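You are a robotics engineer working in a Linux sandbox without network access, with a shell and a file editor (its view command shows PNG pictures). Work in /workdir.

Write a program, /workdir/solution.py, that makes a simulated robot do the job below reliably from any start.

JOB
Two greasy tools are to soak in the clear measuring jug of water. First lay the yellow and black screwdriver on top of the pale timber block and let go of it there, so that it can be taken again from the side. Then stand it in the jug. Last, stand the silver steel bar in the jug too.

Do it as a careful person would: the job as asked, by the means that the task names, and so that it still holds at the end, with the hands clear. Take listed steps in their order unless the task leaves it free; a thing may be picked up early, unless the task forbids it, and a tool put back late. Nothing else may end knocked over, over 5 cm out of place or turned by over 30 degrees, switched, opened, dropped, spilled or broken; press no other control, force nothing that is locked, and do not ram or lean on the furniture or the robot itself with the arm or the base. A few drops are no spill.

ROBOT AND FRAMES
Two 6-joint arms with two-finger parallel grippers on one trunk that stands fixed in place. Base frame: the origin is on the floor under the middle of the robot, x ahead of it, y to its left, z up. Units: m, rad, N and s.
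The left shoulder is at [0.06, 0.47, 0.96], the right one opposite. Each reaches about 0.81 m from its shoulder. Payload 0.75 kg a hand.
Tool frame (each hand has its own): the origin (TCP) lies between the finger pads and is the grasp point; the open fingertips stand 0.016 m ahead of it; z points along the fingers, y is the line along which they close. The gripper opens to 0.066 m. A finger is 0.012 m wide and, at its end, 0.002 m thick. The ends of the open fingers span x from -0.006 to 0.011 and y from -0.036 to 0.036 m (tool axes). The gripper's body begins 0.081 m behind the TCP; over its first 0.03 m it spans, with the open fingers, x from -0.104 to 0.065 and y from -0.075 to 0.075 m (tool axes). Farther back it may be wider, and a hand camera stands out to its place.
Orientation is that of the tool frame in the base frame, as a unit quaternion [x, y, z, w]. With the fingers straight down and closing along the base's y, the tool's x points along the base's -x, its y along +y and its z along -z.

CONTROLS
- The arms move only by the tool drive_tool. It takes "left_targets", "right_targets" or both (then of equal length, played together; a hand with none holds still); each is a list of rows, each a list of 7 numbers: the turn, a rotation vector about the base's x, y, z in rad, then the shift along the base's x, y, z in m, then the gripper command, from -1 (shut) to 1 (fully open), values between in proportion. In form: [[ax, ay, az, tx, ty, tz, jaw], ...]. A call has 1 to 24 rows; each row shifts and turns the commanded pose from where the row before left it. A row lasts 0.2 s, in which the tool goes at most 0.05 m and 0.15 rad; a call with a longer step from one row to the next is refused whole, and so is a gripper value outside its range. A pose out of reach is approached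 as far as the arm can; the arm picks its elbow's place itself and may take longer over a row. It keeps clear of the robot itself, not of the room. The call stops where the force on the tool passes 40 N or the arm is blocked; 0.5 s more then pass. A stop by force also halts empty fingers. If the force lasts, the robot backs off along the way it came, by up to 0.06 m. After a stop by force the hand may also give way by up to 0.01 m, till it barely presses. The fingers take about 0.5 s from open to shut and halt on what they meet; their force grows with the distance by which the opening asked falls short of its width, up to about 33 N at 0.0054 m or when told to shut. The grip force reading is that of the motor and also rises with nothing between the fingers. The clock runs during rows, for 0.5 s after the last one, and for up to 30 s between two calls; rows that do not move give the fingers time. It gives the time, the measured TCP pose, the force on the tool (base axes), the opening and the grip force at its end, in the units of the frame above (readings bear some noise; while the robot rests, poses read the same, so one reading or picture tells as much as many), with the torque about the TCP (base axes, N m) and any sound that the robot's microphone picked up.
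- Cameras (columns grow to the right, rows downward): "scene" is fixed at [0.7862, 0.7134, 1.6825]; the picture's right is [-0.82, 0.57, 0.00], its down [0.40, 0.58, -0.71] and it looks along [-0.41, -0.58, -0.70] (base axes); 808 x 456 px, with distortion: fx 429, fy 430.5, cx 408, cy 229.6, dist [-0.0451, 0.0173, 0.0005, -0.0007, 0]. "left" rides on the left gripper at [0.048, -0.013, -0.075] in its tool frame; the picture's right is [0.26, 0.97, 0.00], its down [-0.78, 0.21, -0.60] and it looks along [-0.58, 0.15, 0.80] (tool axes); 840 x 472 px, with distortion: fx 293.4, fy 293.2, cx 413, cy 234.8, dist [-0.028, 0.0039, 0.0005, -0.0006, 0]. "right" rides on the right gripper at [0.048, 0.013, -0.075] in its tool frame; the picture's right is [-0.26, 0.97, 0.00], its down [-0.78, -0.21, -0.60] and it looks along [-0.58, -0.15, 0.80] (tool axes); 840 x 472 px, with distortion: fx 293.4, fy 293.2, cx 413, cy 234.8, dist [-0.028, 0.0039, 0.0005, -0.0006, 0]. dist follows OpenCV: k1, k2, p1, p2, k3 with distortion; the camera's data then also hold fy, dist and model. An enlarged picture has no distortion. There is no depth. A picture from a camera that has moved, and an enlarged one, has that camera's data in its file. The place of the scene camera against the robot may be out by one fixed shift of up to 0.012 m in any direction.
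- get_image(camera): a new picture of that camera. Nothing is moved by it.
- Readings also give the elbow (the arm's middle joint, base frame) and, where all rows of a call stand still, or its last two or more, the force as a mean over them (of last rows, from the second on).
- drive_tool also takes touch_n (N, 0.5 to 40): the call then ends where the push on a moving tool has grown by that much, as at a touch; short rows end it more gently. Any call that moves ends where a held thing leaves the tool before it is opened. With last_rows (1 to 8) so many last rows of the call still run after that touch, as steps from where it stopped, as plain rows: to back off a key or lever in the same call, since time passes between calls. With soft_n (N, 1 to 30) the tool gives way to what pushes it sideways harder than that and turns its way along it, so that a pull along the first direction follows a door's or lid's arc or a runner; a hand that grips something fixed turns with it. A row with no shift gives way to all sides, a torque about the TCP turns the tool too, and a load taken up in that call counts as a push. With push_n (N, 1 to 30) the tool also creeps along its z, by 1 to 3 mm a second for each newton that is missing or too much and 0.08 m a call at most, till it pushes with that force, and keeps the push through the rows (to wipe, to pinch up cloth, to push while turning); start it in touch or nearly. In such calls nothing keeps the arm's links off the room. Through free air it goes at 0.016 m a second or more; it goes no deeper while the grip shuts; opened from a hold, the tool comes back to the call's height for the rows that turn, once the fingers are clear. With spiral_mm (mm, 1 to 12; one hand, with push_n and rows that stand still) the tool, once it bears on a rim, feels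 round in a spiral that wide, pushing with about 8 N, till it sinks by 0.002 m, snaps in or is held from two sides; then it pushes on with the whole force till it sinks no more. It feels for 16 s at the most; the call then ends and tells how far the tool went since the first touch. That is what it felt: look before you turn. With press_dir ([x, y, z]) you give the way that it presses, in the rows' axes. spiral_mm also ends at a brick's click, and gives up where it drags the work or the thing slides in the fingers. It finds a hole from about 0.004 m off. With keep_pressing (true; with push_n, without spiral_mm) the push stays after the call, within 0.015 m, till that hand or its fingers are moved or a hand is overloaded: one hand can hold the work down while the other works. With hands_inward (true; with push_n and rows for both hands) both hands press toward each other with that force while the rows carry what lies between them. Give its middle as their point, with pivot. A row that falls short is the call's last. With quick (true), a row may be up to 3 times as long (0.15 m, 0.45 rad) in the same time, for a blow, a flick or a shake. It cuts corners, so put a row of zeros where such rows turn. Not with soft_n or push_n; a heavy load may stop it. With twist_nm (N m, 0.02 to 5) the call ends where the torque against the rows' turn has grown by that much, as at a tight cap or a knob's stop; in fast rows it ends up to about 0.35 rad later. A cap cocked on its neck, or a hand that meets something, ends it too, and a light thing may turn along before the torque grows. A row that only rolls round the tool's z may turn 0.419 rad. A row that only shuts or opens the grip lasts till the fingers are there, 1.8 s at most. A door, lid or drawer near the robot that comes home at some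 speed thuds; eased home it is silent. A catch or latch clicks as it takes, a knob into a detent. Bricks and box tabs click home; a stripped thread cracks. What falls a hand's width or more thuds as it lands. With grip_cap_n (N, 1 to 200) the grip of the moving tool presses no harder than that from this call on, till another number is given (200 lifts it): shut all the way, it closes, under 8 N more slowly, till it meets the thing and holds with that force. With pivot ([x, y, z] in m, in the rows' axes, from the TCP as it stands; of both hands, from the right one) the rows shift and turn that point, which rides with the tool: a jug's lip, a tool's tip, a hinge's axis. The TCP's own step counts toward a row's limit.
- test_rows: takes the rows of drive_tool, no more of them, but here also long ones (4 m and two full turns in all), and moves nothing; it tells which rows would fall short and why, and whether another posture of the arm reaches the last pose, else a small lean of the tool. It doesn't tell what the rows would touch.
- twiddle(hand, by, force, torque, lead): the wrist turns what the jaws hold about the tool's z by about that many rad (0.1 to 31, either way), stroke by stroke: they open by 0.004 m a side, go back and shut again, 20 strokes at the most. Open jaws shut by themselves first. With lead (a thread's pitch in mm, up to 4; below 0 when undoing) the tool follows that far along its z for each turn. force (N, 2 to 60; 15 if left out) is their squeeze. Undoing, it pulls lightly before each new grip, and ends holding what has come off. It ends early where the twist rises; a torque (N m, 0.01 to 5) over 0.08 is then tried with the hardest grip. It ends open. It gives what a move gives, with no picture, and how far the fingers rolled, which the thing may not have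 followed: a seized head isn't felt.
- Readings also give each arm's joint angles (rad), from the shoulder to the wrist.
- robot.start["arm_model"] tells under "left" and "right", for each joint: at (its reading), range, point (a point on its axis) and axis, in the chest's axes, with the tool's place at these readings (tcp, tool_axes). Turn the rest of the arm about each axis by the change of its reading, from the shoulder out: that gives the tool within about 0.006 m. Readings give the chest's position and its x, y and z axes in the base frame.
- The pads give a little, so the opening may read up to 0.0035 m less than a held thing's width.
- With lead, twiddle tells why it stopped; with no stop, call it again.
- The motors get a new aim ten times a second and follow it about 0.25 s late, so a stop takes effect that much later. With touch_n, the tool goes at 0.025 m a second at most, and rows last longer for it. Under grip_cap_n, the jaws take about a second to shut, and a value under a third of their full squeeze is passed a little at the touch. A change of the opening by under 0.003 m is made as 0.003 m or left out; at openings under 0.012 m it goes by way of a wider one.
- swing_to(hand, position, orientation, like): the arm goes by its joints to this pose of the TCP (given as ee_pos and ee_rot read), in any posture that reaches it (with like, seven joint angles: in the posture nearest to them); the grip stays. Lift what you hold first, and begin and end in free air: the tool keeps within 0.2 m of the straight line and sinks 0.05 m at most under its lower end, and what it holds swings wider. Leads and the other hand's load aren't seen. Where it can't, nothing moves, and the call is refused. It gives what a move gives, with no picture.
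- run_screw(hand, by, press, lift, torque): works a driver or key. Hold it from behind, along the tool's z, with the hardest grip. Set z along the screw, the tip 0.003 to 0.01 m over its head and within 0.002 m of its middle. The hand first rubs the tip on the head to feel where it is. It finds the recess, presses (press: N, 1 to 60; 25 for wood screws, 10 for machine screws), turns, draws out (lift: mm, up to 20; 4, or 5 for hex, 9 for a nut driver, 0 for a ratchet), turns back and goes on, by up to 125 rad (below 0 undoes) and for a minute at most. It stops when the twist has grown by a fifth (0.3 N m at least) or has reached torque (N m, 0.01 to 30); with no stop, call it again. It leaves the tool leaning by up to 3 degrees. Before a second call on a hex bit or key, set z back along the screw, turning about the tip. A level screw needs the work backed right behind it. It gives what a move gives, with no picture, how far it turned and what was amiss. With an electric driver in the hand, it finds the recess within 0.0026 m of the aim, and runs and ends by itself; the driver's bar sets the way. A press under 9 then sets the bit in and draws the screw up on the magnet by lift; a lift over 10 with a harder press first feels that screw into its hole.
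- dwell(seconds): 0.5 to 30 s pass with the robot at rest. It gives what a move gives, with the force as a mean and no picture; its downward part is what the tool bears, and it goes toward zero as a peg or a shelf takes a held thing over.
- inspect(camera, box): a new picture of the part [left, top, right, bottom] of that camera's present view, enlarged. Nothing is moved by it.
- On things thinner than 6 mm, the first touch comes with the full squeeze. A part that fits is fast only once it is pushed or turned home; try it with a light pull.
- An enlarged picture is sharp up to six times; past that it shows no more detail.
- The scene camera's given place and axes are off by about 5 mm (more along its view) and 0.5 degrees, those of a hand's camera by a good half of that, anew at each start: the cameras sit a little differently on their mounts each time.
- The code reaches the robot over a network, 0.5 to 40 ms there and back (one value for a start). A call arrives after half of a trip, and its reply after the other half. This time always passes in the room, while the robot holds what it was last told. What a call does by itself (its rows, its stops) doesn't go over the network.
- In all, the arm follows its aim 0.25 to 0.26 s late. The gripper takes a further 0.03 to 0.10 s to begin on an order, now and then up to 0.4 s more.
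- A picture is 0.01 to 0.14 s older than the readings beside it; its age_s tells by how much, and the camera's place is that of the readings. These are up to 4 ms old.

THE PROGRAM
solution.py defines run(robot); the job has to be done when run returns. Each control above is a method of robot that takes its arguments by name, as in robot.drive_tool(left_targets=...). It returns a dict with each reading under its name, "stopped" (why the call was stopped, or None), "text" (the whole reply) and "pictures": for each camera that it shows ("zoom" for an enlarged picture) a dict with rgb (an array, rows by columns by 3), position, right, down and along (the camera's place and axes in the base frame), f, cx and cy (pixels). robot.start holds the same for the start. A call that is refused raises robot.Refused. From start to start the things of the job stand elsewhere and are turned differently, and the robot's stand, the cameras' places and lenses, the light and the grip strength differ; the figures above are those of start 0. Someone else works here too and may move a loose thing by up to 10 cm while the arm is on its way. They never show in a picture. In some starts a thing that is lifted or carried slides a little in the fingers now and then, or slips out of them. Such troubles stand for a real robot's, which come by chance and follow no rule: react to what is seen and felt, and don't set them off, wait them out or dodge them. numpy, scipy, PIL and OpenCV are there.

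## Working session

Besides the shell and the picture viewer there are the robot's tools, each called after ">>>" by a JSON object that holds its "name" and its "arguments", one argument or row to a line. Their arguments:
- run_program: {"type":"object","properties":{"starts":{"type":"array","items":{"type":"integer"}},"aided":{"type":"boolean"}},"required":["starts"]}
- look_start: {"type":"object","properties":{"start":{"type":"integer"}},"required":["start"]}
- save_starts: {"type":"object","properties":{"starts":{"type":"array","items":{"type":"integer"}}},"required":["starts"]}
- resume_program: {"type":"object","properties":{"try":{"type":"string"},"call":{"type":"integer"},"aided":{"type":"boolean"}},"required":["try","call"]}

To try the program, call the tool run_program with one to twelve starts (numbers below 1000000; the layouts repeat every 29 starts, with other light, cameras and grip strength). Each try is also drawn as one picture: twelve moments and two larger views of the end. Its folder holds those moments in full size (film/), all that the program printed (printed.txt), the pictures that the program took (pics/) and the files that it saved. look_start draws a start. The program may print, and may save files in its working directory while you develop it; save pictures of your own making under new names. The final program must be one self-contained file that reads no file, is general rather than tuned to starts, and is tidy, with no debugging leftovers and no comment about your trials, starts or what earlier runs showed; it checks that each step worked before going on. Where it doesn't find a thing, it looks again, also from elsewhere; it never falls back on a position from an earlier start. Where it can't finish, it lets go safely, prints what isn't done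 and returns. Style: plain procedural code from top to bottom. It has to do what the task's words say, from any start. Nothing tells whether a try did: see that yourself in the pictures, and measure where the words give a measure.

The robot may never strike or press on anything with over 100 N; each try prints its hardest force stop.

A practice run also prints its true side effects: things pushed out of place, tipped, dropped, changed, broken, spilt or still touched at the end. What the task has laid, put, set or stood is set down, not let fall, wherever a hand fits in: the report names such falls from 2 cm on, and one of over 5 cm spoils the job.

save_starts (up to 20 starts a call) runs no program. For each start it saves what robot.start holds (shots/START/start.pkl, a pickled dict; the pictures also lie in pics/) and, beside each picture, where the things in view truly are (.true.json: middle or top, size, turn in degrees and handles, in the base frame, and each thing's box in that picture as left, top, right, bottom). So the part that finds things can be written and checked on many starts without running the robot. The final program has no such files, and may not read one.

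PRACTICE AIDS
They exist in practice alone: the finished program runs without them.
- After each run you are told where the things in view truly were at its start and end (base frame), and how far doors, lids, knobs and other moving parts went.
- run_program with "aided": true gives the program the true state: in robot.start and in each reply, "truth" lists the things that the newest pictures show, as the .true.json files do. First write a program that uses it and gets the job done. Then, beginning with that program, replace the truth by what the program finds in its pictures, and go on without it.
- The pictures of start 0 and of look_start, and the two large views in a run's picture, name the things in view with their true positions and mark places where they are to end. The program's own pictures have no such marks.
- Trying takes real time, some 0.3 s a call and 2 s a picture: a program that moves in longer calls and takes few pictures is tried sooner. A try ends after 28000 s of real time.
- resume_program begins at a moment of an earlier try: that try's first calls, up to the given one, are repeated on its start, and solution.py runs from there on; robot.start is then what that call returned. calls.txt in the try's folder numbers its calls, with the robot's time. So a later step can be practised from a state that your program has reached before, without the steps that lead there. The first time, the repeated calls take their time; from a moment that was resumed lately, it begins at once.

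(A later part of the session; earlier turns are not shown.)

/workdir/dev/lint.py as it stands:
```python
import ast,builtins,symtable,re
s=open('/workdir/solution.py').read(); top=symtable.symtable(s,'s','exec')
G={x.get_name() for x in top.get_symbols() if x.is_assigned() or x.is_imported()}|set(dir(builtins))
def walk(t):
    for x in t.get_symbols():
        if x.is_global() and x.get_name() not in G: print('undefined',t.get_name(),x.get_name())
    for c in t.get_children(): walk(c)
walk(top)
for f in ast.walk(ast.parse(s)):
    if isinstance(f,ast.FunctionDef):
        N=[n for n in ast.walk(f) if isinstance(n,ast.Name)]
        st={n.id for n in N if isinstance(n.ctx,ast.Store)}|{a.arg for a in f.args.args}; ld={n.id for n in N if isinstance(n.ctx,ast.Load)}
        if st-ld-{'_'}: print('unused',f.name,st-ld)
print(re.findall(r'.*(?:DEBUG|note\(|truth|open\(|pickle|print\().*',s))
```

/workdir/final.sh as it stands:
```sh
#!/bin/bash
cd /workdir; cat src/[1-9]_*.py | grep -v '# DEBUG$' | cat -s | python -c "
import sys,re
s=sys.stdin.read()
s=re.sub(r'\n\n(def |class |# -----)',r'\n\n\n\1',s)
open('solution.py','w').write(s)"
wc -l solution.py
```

>>> {"name": "run_program", "arguments": {
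  "starts": [928003,1011,522025,123]
}}

```text
start 928003: the program ran to its end; ended at 480 s after 228 calls; force stops 0; side effects: none; picture: runs/038_start928003/film.png
truly, at the start (base frame, m): cross screwdriver middle [0.558, 0.274, 0.875], turned -106.0 degrees; small pale timber block middle [0.373, 0.068, 0.92], turned 68.0 degrees; measuring jug middle [0.597, -0.147, 0.932], turned 38.0 degrees; extension bar middle [0.328, -0.202, 0.869], turned -75.0 degrees
truly, at the end (base frame, m): cross screwdriver middle [0.574, -0.161, 0.952], turned 66.0 degrees; small pale timber block middle [0.373, 0.068, 0.92], turned 68.0 degrees; measuring jug middle [0.597, -0.147, 0.932], turned 38.0 degrees; extension bar middle [0.584, -0.144, 0.928], turned -14.0 degrees
truly, parts that move: conveyor start button slides from 0 (shut) to 4 (open) mm: -0 at the start, -0 to -0 on the way, -0 at the end; conveyor stop button slides from 0 (shut) to 4 (open) mm: -0 at the start, -0 to -0 on the way, -0 at the end; jog button slides from 0 (shut) to 4 (open) mm: -0 at the start, -0 to -0 on the way, -0 at the end; counter zero button slides from 0 (shut) to 4 (open) mm: -0 at the start, -0 to -0 on the way, -0 at the end; line main switch turns from 0 (shut) to 90 (open) degrees: 90 at the start, 90 to 90 on the way, 90 at the end; loading table right drawer slides from 0 (shut) to 340 (open) mm: 0 at the start, 0 to 0 on the way, 0 at the end; speed dial turns from 0 (shut) to 100 (open) degrees: 50 at the start, 50 to 50 on the way, 50 at the end; conveyor emergency stop slides from 0 (shut) to 8 (open) mm: 0 at the start, 0 to 0 on the way, 0 at the end
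block [0.376 0.068 1.194] [0.376 0.068 1.192]
Trying again: the block has been moved.
jug [ 0.587 -0.156  0.68 ] [ 0.587 -0.157  0.64 ]
Trying again: the jug has been moved.

start 1011: the program ran to its end; ended at 509 s after 259 calls; force stops 0; side effects: none; picture: runs/038_start1011/film.png
truly, at the start (base frame, m): cross screwdriver middle [0.418, 0.389, 0.875], turned 48.0 degrees; small pale timber block middle [0.358, 0.105, 0.92], turned -124.0 degrees; measuring jug middle [0.602, -0.009, 0.932], turned 67.0 degrees; extension bar middle [0.4, -0.251, 0.869], turned -158.0 degrees; counter zero button middle [0.582, 0.194, 0.929], slid to -0.0 (shut 0.0, open 0.004); jog button middle [0.582, 0.236, 0.929], slid to -0.0 (shut 0.0, open 0.004); line main switch middle [0.588, 0.142, 0.932], turned to 90.0 degrees (shut 0.0, open 90.0); conveyor stop button middle [0.582, 0.278, 0.929], slid to -0.0 (shut 0.0, open 0.004); conveyor start button middle [0.582, 0.32, 0.929], slid to -0.0 (shut 0.0, open 0.004)
truly, at the end (base frame, m): cross screwdriver middle [0.596, -0.033, 0.95], turned 63.0 degrees; small pale timber block middle [0.358, 0.105, 0.92], turned -124.0 degrees; measuring jug middle [0.602, -0.009, 0.932], turned 67.0 degrees; extension bar middle [0.578, -0.018, 0.929], turned 61.0 degrees; conveyor start button middle [0.582, 0.32, 0.929], slid to -0.0 (shut 0.0, open 0.004); conveyor stop button middle [0.582, 0.278, 0.929], slid to -0.0 (shut 0.0, open 0.004)
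truly, parts that move: counter zero button slides from 0 (shut) to 4 (open) mm: -0 at the start, -0 to -0 on the way, -0 at the end; jog button slides from 0 (shut) to 4 (open) mm: -0 at the start, -0 to -0 on the way, -0 at the end; line main switch turns from 0 (shut) to 90 (open) degrees: 90 at the start, 90 to 90 on the way, 90 at the end; conveyor stop button slides from 0 (shut) to 4 (open) mm: -0 at the start, -0 to -0 on the way, -0 at the end; conveyor start button slides from 0 (shut) to 4 (open) mm: -0 at the start, -0 to -0 on the way, -0 at the end; speed dial turns from 0 (shut) to 100 (open) degrees: 50 at the start, 50 to 50 on the way, 50 at the end; loading table right drawer slides from 0 (shut) to 340 (open) mm: 0 at the start, 0 to 0 on the way, 0 at the end; conveyor emergency stop slides from 0 (shut) to 8 (open) mm: 0 at the start, 0 to 0 on the way, 0 at the end
block [0.355 0.101 0.983] [0.355 0.102 0.98 ]
Trying again: the block has been moved.
Trying again: the bar slipped out of the fingers.
jug [ 0.591 -0.027  1.16 ] [ 0.592 -0.025  0.94 ]
Trying again: the jug has been moved.

start 522025: the program ran to its end; ended at 571 s after 304 calls; force stops 0; side effects: none; picture: runs/038_start522025/film.png
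truly, at the start (base frame, m): cross screwdriver middle [0.418, 0.389, 0.875], turned 48.0 degrees; small pale timber block middle [0.358, 0.105, 0.92], turned -124.0 degrees; measuring jug middle [0.602, -0.009, 0.932], turned 67.0 degrees; extension bar middle [0.4, -0.251, 0.869], turned -158.0 degrees; counter zero button middle [0.582, 0.194, 0.929], slid to -0.0 (shut 0.0, open 0.004); jog button middle [0.582, 0.236, 0.929], slid to -0.0 (shut 0.0, open 0.004); conveyor stop button middle [0.582, 0.278, 0.929], slid to -0.0 (shut 0.0, open 0.004); line main switch middle [0.588, 0.142, 0.932], turned to 90.0 degrees (shut 0.0, open 90.0); conveyor start button middle [0.582, 0.32, 0.929], slid to -0.0 (shut 0.0, open 0.004)
truly, at the end (base frame, m): cross screwdriver middle [0.584, -0.025, 0.951], turned -17.0 degrees; small pale timber block middle [0.358, 0.105, 0.92], turned -124.0 degrees; measuring jug middle [0.602, -0.009, 0.932], turned 67.0 degrees; extension bar middle [0.629, -0.019, 0.939], turned 144.0 degrees; conveyor start button middle [0.582, 0.32, 0.929], slid to -0.0 (shut 0.0, open 0.004); conveyor stop button middle [0.582, 0.278, 0.929], slid to -0.0 (shut 0.0, open 0.004)
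truly, parts that move: counter zero button slides from 0 (shut) to 4 (open) mm: -0 at the start, -0 to -0 on the way, -0 at the end; jog button slides from 0 (shut) to 4 (open) mm: -0 at the start, -0 to -0 on the way, -0 at the end; conveyor stop button slides from 0 (shut) to 4 (open) mm: -0 at the start, -0 to -0 on the way, -0 at the end; line main switch turns from 0 (shut) to 90 (open) degrees: 90 at the start, 90 to 90 on the way, 90 at the end; conveyor start button slides from 0 (shut) to 4 (open) mm: -0 at the start, -0 to -0 on the way, -0 at the end; speed dial turns from 0 (shut) to 100 (open) degrees: 50 at the start, 50 to 50 on the way, 50 at the end; conveyor emergency stop slides from 0 (shut) to 8 (open) mm: 0 at the start, 0 to 0 on the way, 0 at the end; loading table right drawer slides from 0 (shut) to 340 (open) mm: 0 at the start, 0 to 0 on the way, 0 at the end
Trying again: the screwdriver is no longer where it was.
block [0.356 0.099 0.976] [0.357 0.099 0.975]
Trying again: the block has been moved.
Trying again: the bar slipped out of the fingers.
Trying again: the bar slipped out of the fingers.
jug [ 0.594 -0.03   1.16 ] [ 0.594 -0.03   1.16 ]
Trying again: the jug has been moved.

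start 123: the program ran to its end; ended at 430 s after 219 calls; force stops 1, the hardest at 40 N; side effects: none; picture: runs/038_start123/film.png
truly, at the start (base frame, m): cross screwdriver middle [0.426, 0.346, 0.875], turned 112.0 degrees; small pale timber block middle [0.302, 0.102, 0.92], turned 6.0 degrees; measuring jug middle [0.406, -0.137, 0.932], turned -59.0 degrees; extension bar middle [0.308, -0.294, 0.869], turned -6.0 degrees; jog button middle [0.532, 0.136, 0.929], slid to -0.0 (shut 0.0, open 0.004); counter zero button middle [0.532, 0.094, 0.929], slid to -0.0 (shut 0.0, open 0.004); conveyor stop button middle [0.532, 0.178, 0.929], slid to -0.0 (shut 0.0, open 0.004); conveyor start button middle [0.532, 0.22, 0.929], slid to -0.0 (shut 0.0, open 0.004); line main switch middle [0.538, 0.042, 0.932], turned to 90.0 degrees (shut 0.0, open 90.0); speed dial middle [0.617, 0.11, 0.933], turned to 50.0 degrees (shut 0.0, open 100.0); conveyor emergency stop middle [0.63, 0.042, 0.951], slid to 0.0 (shut 0.0, open 0.008)
truly, at the end (base frame, m): cross screwdriver middle [0.388, -0.116, 0.952], turned 26.0 degrees; small pale timber block middle [0.302, 0.102, 0.92], turned 6.0 degrees; measuring jug middle [0.406, -0.137, 0.932], turned -59.0 degrees; extension bar middle [0.412, -0.114, 0.929], turned -68.0 degrees; syringe plunger middle [0.633, 0.553, 0.876], slid to -0.0 (shut 0.0, open 0.066)
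truly, parts that move: jog button slides from 0 (shut) to 4 (open) mm: -0 at the start, -0 to -0 on the way, -0 at the end; counter zero button slides from 0 (shut) to 4 (open) mm: -0 at the start, -0 to -0 on the way, -0 at the end; conveyor stop button slides from 0 (shut) to 4 (open) mm: -0 at the start, -0 to -0 on the way, -0 at the end; conveyor start button slides from 0 (shut) to 4 (open) mm: -0 at the start, -0 to -0 on the way, -0 at the end; line main switch turns from 0 (shut) to 90 (open) degrees: 90 at the start, 90 to 90 on the way, 90 at the end; speed dial turns from 0 (shut) to 100 (open) degrees: 50 at the start, 50 to 50 on the way, 50 at the end; conveyor emergency stop slides from 0 (shut) to 8 (open) mm: 0 at the start, 0 to 0 on the way, 0 at the end; syringe plunger slides from 0 (shut) to 66 (open) mm: -0 at the start, -0 to -0 on the way, -0 at the end
block [0.3   0.103 0.108] [0.3   0.103 0.107]
Trying again: the block has been moved.
jug [ 0.397 -0.123  5.26 ] [ 0.398 -0.122  5.24 ]
Trying again: the jug has been moved.
```

```bash
cd /workdir && ./final.sh && grep -B6 -A6 STOP runs/038_start123/notes.txt | cut -c1-330; for r in runs/038_*; do echo $r; grep -E "sighting|close|TROUBLE|STOP|standing|gripped|set_down|take " $r/notes.txt | cut -c1-130; done | head -150
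```

```text
1799 solution.py
 296.6 pregrasp bar #77 score 0.56 [ 0.306 -0.292  0.868] [ 0.995 -0.1   -0.   ]
 298.3   settle [-0.8  3.   1. ] dq [ 8.  2. -5. -3.  1.  6.] way [-1.  1.  1. -1. -1.  1.] trim [0. 0. 0. 0. 0. 0.]
 299.2   settle [-0.8  1.1 -0.4] dq [-2.  2. -5. 10. -2. -4.] way [-1. -1.  1.  1. -1. -1.] trim [ 4.  1. -3. -1.  1.  3.]
 299.2 pregrasp bar #78 score 0.49 [ 0.306 -0.292  0.868] [ 0.995 -0.1   -0.   ]
 300.9   settle [-1.   1.6  0.4] dq [ 7. -0. -1. -1.  1.  5.] way [-1.  1.  1. -1. -1.  1.] trim [ 4.  1. -3. -1.  1.  3.]
 300.9 at grasp [-1.033  1.577  0.39 ] [-4.3, 1.8, 9.5]
 301.6 STOP right stopped in row 1 (right hand): the force on the tool passed its limit at 40 N (the readings are from after the stop); the commanded pose is now the measured one [ 0.239 -0.286  0.878] [1.1, -4.1, -0.6]
 304.1 gripped 0.0169 [-0.045  0.     0.051] [-0.765  0.     0.644] [-2.5, 5.3, 0.3]
 311.5 travel left miss 1.5 [-1.205  0.121  1.465 -0.054  0.772  0.774]
 311.5 hold 3 0 margin 0.58 bar #81 score 1.03 [ 0.305 -0.294  0.901] [ 0.992 -0.107 -0.063]
 311.5 set_down bar cost 2.9 (array([ 0.419, -0.105,  0.935]), array([ 0.041, -0.337, -0.941])) [ 1.693  0.01  -0.024  0.165  0.009  0.667  0.097  0.017]
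 319.8 travel left miss 0.9 [-1.666  0.034  1.038  0.759  1.447 -1.877]
 328.5 travel right miss 3.0 [0.644 0.082 1.278 0.52  1.197 2.232]
runs/038_start1011
  71.2 sighting screwdriver #15 score 0.32 [0.399 0.381 0.875] [-0.969 -0.248 -0.   ]
  71.2 sighting screwdriver #16 score 0.31 [0.416 0.193 0.995] [-1.    -0.017 -0.   ]
  71.2 sighting screwdriver #17 score 0.33 [0.391 0.379 0.875] [-0.827 -0.563 -0.   ]
  71.2 sighting screwdriver #18 score 0.33 [0.398 0.383 0.875] [-0.981 -0.195 -0.   ]
  71.2 sighting screwdriver #19 score 0.34 [0.399 0.378 0.875] [-0.977 -0.213 -0.   ]
  71.2 sighting screwdriver #20 score 0.33 [0.394 0.382 0.875] [-0.776 -0.631 -0.   ]
  71.2 sighting screwdriver #21 score 0.33 [0.398 0.375 0.875] [-0.757 -0.653 -0.   ]
  71.2 sighting screwdriver #22 score 0.00
  71.2 sighting screwdriver #23 score 0.00
  77.5 sighting screwdriver #24 score 0.62 [0.412 0.381 0.875] [ 0.667  0.745 -0.   ]
  85.2 close screwdriver #25 score 0.97 [0.416 0.385 0.875] [ 0.665  0.746 -0.   ]
  85.2 take left screwdriver cost 1.5 (array([-0.036,  0.   ,  0.004]), array([-1.,  0.,  0.]))
  95.5 gripped 0.0301 [-0.037  0.     0.004] [-1. -0.  0.] [2.1, 0.6, 6.5]
 104.2 set_down screwdriver cost 0.7 (array([0.355, 0.101, 0.995]), array([ 0.691,  0.723, -0.   ])) 
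 136.0 TROUBLE the block has been moved
 141.3 set_down screwdriver cost 0.7 (array([0.355, 0.102, 0.995]), array([ 0.693,  0.721, -0.   ])) 
 168.0 sighting screwdriver #50 score 0.93 [0.359 0.091 0.995] [ 0.675  0.738 -0.   ]
 173.8 close screwdriver #51 score 0.90 [0.358 0.094 0.995] [ 0.666  0.746 -0.   ]
 173.8 take right screwdriver cost 4.4 (array([-0.055, -0.   ,  0.044]), array([-0.819, -0.   ,  0.574]))
 188.4 gripped 0.0315 [-0.055 -0.     0.044] [-0.819 -0.     0.573] [-0.8, -3.6, 1.5]
 194.7 set_down screwdriver cost 2.4 (array([ 0.611, -0.051,  0.964]), array([-0.159,  0.133, -0.978])) [-0.696 -0.01  -0.006  0.1
 265.8 standing screwdriver #68 score 0.73 [ 0.588 -0.039  0.951] [ 0.234  0.467 -0.853]
 265.8 sighting bar #69 score 0.96 [ 0.396 -0.252  0.868] [-0.917 -0.398 -0.   ]
 271.1 close bar #70 score 0.98 [ 0.395 -0.252  0.868] [-0.927 -0.376 -0.   ]
 271.1 take right bar cost 0.9 (array([ 0.01 , -0.   ,  0.011]), array([ 1., -0.,  0.]))
 281.1 gripped 0.0101 [0.011 0.    0.011] [ 1.     0.    -0.003] [2.5, 1.4, 8.8]
 288.5 set_down bar cost 0.6 (array([ 0.404, -0.148,  0.868]), array([ 1.,  0., -0.])) [-0.696 -0.01  -0.006  0.101  0.004  0.169 
 298.0 STOP right stopped in row 8 (right hand): the held thing left the tool; the commanded pose is now the measured one [ 0.417 
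 299.5 TROUBLE the bar slipped out of the fingers
 310.2 sighting bar #78 score 0.87 [ 0.386 -0.184  0.868] [-0.766 -0.643 -0.   ]
 316.0 close bar #79 score 1.05 [ 0.383 -0.176  0.868] [-0.678 -0.735 -0.   ]
 316.0 take right bar cost 0.9 (array([ 0.01 , -0.   ,  0.011]), array([1., 0., 0.]))
 326.1 gripped 0.0101 [0.01  0.    0.012] [ 1.     0.    -0.006] [1.6, 2.2, 8.4]
 332.9 set_down bar cost 0.5 (array([ 0.44 , -0.119,  0.868]), array([ 0.174,  0.985, -0.   ])) [-0.696 -0.01  -0.006  0.101  0.00
 368.8 sighting bar #93 score 0.74 [ 0.44  -0.122  0.868] [ 0.196  0.981 -0.   ]
 379.6 close bar #94 score 1.14 [ 0.437 -0.121  0.868] [ 0.174  0.985 -0.   ]
 379.6 take right bar cost 6.4 (array([-0.039, -0.   ,  0.057]), array([-0.669, -0.   ,  0.743]))
 397.7 gripped 0.0168 [-0.04   0.     0.058] [-0.67  -0.     0.743] [-11.8, -4.9, 2.6]
 404.7 set_down bar cost 4.3 (array([ 0.556, -0.022,  0.936]), array([ 0.152,  0.22 , -0.963])) [-2.175  0.004 -0.032  0.154  0.01
 445.5 TROUBLE the jug has been moved
 451.8 set_down bar cost 4.2 (array([ 0.557, -0.02 ,  0.937]), array([ 0.17 ,  0.177, -0.969])) [-2.336 -0.002 -0.029  0.138  0.01
 508.7 standing screwdriver #121 score 0.69 [ 0.591 -0.038  0.95 ] [ 0.235  0.481 -0.845]
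 508.7 standing bar #121 score 0.86 [ 0.57  -0.058  0.935] [ 0.291 -0.175 -0.941]
runs/038_start123
  70.7 sighting screwdriver #15 score 0.55 [0.383 0.156 0.995] [-0.964 -0.267 -0.   ]
  76.3 close screwdriver #16 score 0.61 [0.461 0.247 0.875] [ 0.349 -0.937 -0.   ]
  80.2 close screwdriver #17 score 0.87 [0.424 0.346 0.875] [-0.398  0.917 -0.   ]
  82.6 close screwdriver #18 score 0.87 [0.423 0.346 0.875] [-0.398  0.918 -0.   ]
  82.6 take left screwdriver cost 1.5 (array([0.04 , 0.   , 0.004]), array([ 1., -0.,  0.]))
  91.9 gripped 0.0296 [0.041 0.    0.003] [ 1.     0.    -0.004] [-5.5, 1.9, 3.8]
 100.9 set_down screwdriver cost 0.3 (array([0.3  , 0.103, 0.995]), array([ 0.96 ,  0.278, -0.   ])) 
 116.4 set_down screwdriver cost 0.3 (array([0.3  , 0.103, 0.995]), array([ 0.96 ,  0.278, -0.   ])) 
 138.5 TROUBLE the block has been moved
 143.8 set_down screwdriver cost 0.3 (array([0.3  , 0.103, 0.995]), array([ 0.961,  0.278, -0.   ])) 
 176.0 sighting screwdriver #46 score 0.99 [0.295 0.099 0.995] [ 0.985  0.175 -0.   ]
 181.8 close screwdriver #47 score 0.96 [0.294 0.103 0.995] [ 0.974  0.225 -0.   ]
 181.8 take right screwdriver cost 3.2 (array([0.042, 0.   , 0.061]), array([0.574, 0.   , 0.819]))
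 203.9 gripped 0.0319 [0.044 0.    0.061] [0.578 0.    0.816] [-0.6, -8.1, 1.8]
 212.1 set_down screwdriver cost 1.6 (array([ 0.379, -0.098,  0.964]), array([ 0.126, -0.165, -0.978])) [ 2.224 -0.01   0.001  0.1
 267.0 standing screwdriver #63 score 0.78 [ 0.388 -0.114  0.952] [ 0.463  0.189 -0.866]
 267.0 sighting bar #64 score 0.20 [ 0.468 -0.123  0.868] [ 0.218  0.976 -0.   ]
 267.0 sighting bar #65 score 0.27 [ 0.462 -0.153  0.868] [-0.409 -0.913 -0.   ]
 267.0 sighting bar #66 score 0.24 [ 0.474 -0.113  0.868] [ 0.24   0.971 -0.   ]
 267.0 sighting bar #67 score 0.34 [0.347 0.148 0.988] [ 0.986  0.165 -0.   ]
 267.0 sighting bar #68 score 0.34 [0.347 0.148 0.988] [ 0.987  0.162 -0.   ]
 267.0 sighting bar #69 score 0.29 [0.346 0.145 0.988] [ 0.978  0.208 -0.   ]
 267.0 sighting bar #70 score 0.31 [0.347 0.145 0.988] [ 0.978  0.21  -0.   ]
 267.0 sighting bar #71 score 0.39 [0.474 0.791 0.868] [ 0.036  0.999 -0.   ]
 267.0 sighting bar #72 score 0.38 [0.475 0.786 0.868] [ 0.061 -0.998 -0.   ]
 276.5 sighting bar #73 score 0.21 [ 0.443 -0.196  0.868] [ 0.771  0.636 -0.   ]
 280.9 sighting bar #74 score 0.32 [ 0.555 -0.377  0.868] [-0.843  0.538 -0.   ]
 283.7 sighting bar #75 score 1.10 [ 0.306 -0.292  0.868] [ 0.996 -0.088 -0.   ]
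 285.7 close bar #76 score 1.18 [ 0.306 -0.292  0.868] [ 0.995 -0.1   -0.   ]
 285.7 take right bar cost 5.0 (array([-0.045, -0.   ,  0.05 ]), array([-0.766, -0.   ,  0.643]))
 301.6 STOP right stopped in row 1 (right hand): the force on the tool passed its limit at 40 N (the readings are from after the s
 304.1 gripped 0.0169 [-0.045  0.     0.051] [-0.765  0.     0.644] [-2.5, 5.3, 0.3]
 311.5 set_down bar cost 2.9 (array([ 0.419, -0.105,  0.935]), array([ 0.041, -0.337, -0.941])) [ 1.693  0.01  -0.024  0.165  0.00
 347.5 TROUBLE the jug has been moved
 354.1 set_down bar cost 3.2 (array([ 0.432, -0.129,  0.936]), array([-0.178, -0.231, -0.956])) [ 0.914  0.007 -0.031  0.072  0.01
 375.8 set_down bar cost 2.0 (array([ 0.429, -0.118,  0.935]), array([-0.098, -0.315, -0.944])) [ 1.268  0.011 -0.028  0.093  0.00
 430.0 standing screwdriver #106 score 0.77 [ 0.388 -0.114  0.953] [ 0.452  0.181 -0.873]
 430.0 standing bar #106 score 0.87 [ 0.41  -0.108  0.931] [ 0.229 -0.392 -0.891]
runs/038_start522025
  69.1 sighting screwdriver #15 score 0.94 [0.418 0.383 0.875] [ 0.684  0.729 -0.   ]
  74.1 close screwdriver #16 score 0.93 [0.418 0.381 0.875] [ 0.699  0.715 -0.   ]
  74.1 take left screwdriver cost 1.5 (array([ 0.04 , -0.   ,  0.004]), array([1., 0., 0.]))
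  83.6 TROUBLE the screwdriver is no longer where it was
  93.7 sighting screwdriver #19 score 0.89 [0.34  0.341 0.875] [ 0.682  0.732 -0.   ]
  99.7 close screwdriver #20 score 0.89 [0.339 0.342 0.875] [ 0.686  0.728 -0.   ]
  99.7 take left screwdriver cost 1.5 (array([-0.036, -0.   ,  0.004]), array([-1.,  0.,  0.]))
 111.2 gripped 0.029 [-0.035 -0.     0.004] [-1.     0.     0.007] [-1.6, 3.6, 10.9]
 119.3 set_down screwdriver cost 0.6 (array([0.356, 0.099, 0.995]), array([ 0.695,  0.719, -0.   ])) 
 147.4 TROUBLE the block has been moved
 152.7 set_down screwdriver cost 0.6 (array([0.357, 0.099, 0.995]), array([ 0.697,  0.718, -0.   ])) 
 178.3 sighting screwdriver #45 score 0.82 [0.36  0.103 0.995] [ 0.689  0.725 -0.   ]
 183.7 close screwdriver #46 score 0.83 [0.359 0.101 0.995] [ 0.683  0.731 -0.   ]
 183.7 take right screwdriver cost 4.6 (array([-0.055,  0.   ,  0.044]), array([-0.819, -0.   ,  0.574]))
 197.8 gripped 0.0319 [-0.054  0.     0.045] [-0.817  0.     0.576] [-8.0, -14.9, 0.0]
 204.0 set_down screwdriver cost 2.4 (array([ 0.577, -0.011,  0.96 ]), array([ 0.168, -0.289, -0.943])) [ 2.097  0.01   0.005  0.1
 267.2 standing screwdriver #62 score 0.73 [ 0.583 -0.034  0.952] [ 0.482 -0.155 -0.863]
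 267.2 sighting bar #63 score 0.78 [ 0.404 -0.256  0.868] [ 0.953  0.302 -0.   ]
 272.6 close bar #64 score 0.97 [ 0.401 -0.253  0.868] [-0.932 -0.362 -0.   ]
 272.6 take right bar cost 0.9 (array([0.01 , 0.   , 0.011]), array([ 1., -0.,  0.]))
 282.6 gripped 0.0102 [0.012 0.    0.013] [ 1.     0.    -0.005] [8.1, 4.3, 11.0]
 289.9 set_down bar cost 0.6 (array([ 0.411, -0.149,  0.868]), array([ 1.,  0., -0.])) [ 2.097  0.01   0.005  0.167  0.004 -0.152 
 299.3 STOP right stopped in row 11 (right hand): the held thing left the tool; the commanded pose is now the measured one [ 0.443
 300.7 TROUBLE the bar slipped out of the fingers
 311.3 sighting bar #72 score 0.65 [ 0.43  -0.19   0.868] [-0.524 -0.852 -0.   ]
 322.6 close bar #73 score 1.15 [ 0.423 -0.188  0.868] [-0.452 -0.892 -0.   ]
 322.6 take right bar cost 0.9 (array([ 0.01 , -0.   ,  0.011]), array([ 1., -0.,  0.]))
 332.3 gripped 0.0102 [0.013 0.    0.012] [ 1.     0.    -0.003] [2.1, 2.1, 7.7]
 339.7 set_down bar cost 0.4 (array([ 0.428, -0.13 ,  0.868]), array([ 0.174,  0.985, -0.   ])) [ 2.097  0.01   0.005  0.167  0.00
 349.8 STOP right stopped in row 22 (right hand): the held thing left the tool; the commanded pose is now the measured one [ 0.43 
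 351.2 TROUBLE the bar slipped out of the fingers
 362.8 sighting bar #81 score 0.39 [ 0.42  -0.152  0.868] [-0.992  0.129 -0.   ]
 362.8 sighting bar #82 score 0.40 [0.389 0.035 0.988] [-0.506 -0.863 -0.   ]
 362.8 sighting bar #83 score 0.45 [0.387 0.031 0.988] [-0.496 -0.868 -0.   ]
 362.8 sighting bar #84 score 0.42 [0.387 0.031 0.988] [-0.499 -0.867 -0.   ]
 362.8 sighting bar #85 score 0.40 [ 0.501 -0.289  0.868] [-0.99  0.14 -0.  ]
 362.8 sighting bar #86 score 0.42 [0.387 0.033 0.988] [-0.463 -0.887 -0.   ]
 362.8 sighting bar #87 score 0.51 [ 0.304 -0.009  0.988] [-0.841  0.541 -0.   ]
 362.8 sighting bar #88 score 0.49 [ 0.304 -0.009  0.988] [-0.839  0.544 -0.   ]
 362.8 sighting bar #89 score 0.00
 373.8 sighting bar #90 score 1.09 [ 0.418 -0.151  0.868] [-0.996  0.091 -0.   ]
 376.4 close bar #91 score 1.12 [ 0.417 -0.151  0.868] [-0.995  0.103 -0.   ]
 376.4 take right bar cost 0.9 (array([ 0.01 , -0.   ,  0.011]), array([ 1., -0.,  0.]))
 385.4 gripped 0.0102 [0.011 0.    0.012] [ 1.     0.    -0.005] [3.4, 2.2, 8.3]
 391.7 set_down bar cost 0.4 (array([ 0.427, -0.151,  0.868]), array([ 1.,  0., -0.])) [ 2.097  0.01   0.005  0.167  0.004 -0.152 
 436.4 sighting bar #105 score 0.43 [0.385 0.032 0.988] [-0.467 -0.884 -0.   ]
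 436.4 sighting bar #106 score 0.42 [0.389 0.035 0.988] [-0.507 -0.862 -0.   ]
 436.4 sighting bar #107 score 0.30 [ 0.428 -0.165  0.868] [ 0.898 -0.441 -0.   ]
 436.4 sighting bar #108 score 0.41 [0.387 0.031 0.988] [-0.499 -0.867 -0.   ]
 436.4 sighting bar #109 score 0.40 [ 0.507 -0.29   0.868] [-0.99   0.139 -0.   ]
 436.4 sighting bar #110 score 0.42 [0.387 0.033 0.988] [-0.464 -0.886 -0.   ]
 436.4 sighting bar #111 score 0.51 [ 0.304 -0.009  0.988] [-0.842  0.54  -0.   ]
 436.4 sighting bar #112 score 0.49 [ 0.304 -0.009  0.988] [-0.84   0.543 -0.   ]
 436.4 sighting bar #113 score 0.00
 447.6 sighting bar #114 score 1.02 [ 0.423 -0.151  0.868] [ 1.    -0.001 -0.   ]
 449.7 close bar #115 score 1.03 [ 0.423 -0.151  0.868] [ 1.    0.01 -0.  ]
 449.7 take right bar cost 5.9 (array([-0.05 , -0.   ,  0.043]), array([-0.848, -0.   ,  0.53 ]))
 465.6 gripped 0.017 [-0.049 -0.     0.044] [-0.847 -0.     0.531] [-6.9, -11.7, 1.6]
 472.0 set_down bar cost 6.2 (array([ 0.591, -0.069,  0.938]), array([ 0.172,  0.098, -0.98 ])) [ 3.659 -0.007  0.032  0.114  0.01
 510.6 TROUBLE the jug has been moved
 516.1 set_down bar cost 4.5 (array([ 0.627, -0.025,  0.937]), array([-0.195,  0.114, -0.974])) [-0.529 -0.01   0.022  0.134  0.01
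 571.3 standing screwdriver #142 score 0.68 [ 0.582 -0.033  0.953] [ 0.469 -0.165 -0.868]
 571.3 standing bar #142 score 0.89 [ 0.623 -0.022  0.934] [-0.206  0.278 -0.938]
runs/038_start928003
  70.1 sighting screwdriver #15 score 0.78 [0.562 0.273 0.875] [-0.279 -0.96  -0.   ]
  75.5 close screwdriver #16 score 0.86 [0.563 0.274 0.875] [-0.303 -0.953 -0.   ]
```

```bash
cd /workdir && ./final.sh && python dev/lint.py && md5sum solution.py && cp solution.py keep/final_039.py && rm -rf keep/src_039 && cp -r src keep/src_039 && awk 'length>120' solution.py | wc -l
```

```text
1799 solution.py
['                print("Trying again: %s." % trouble)', '            print("Not done: %s (%s)." % (", ".join(left[0] for left in steps[k:]), trouble))', '        print("Not done: clearing the hands (%s)." % trouble)']
d285884599decdb245027a024d71839d  solution.py
0
```

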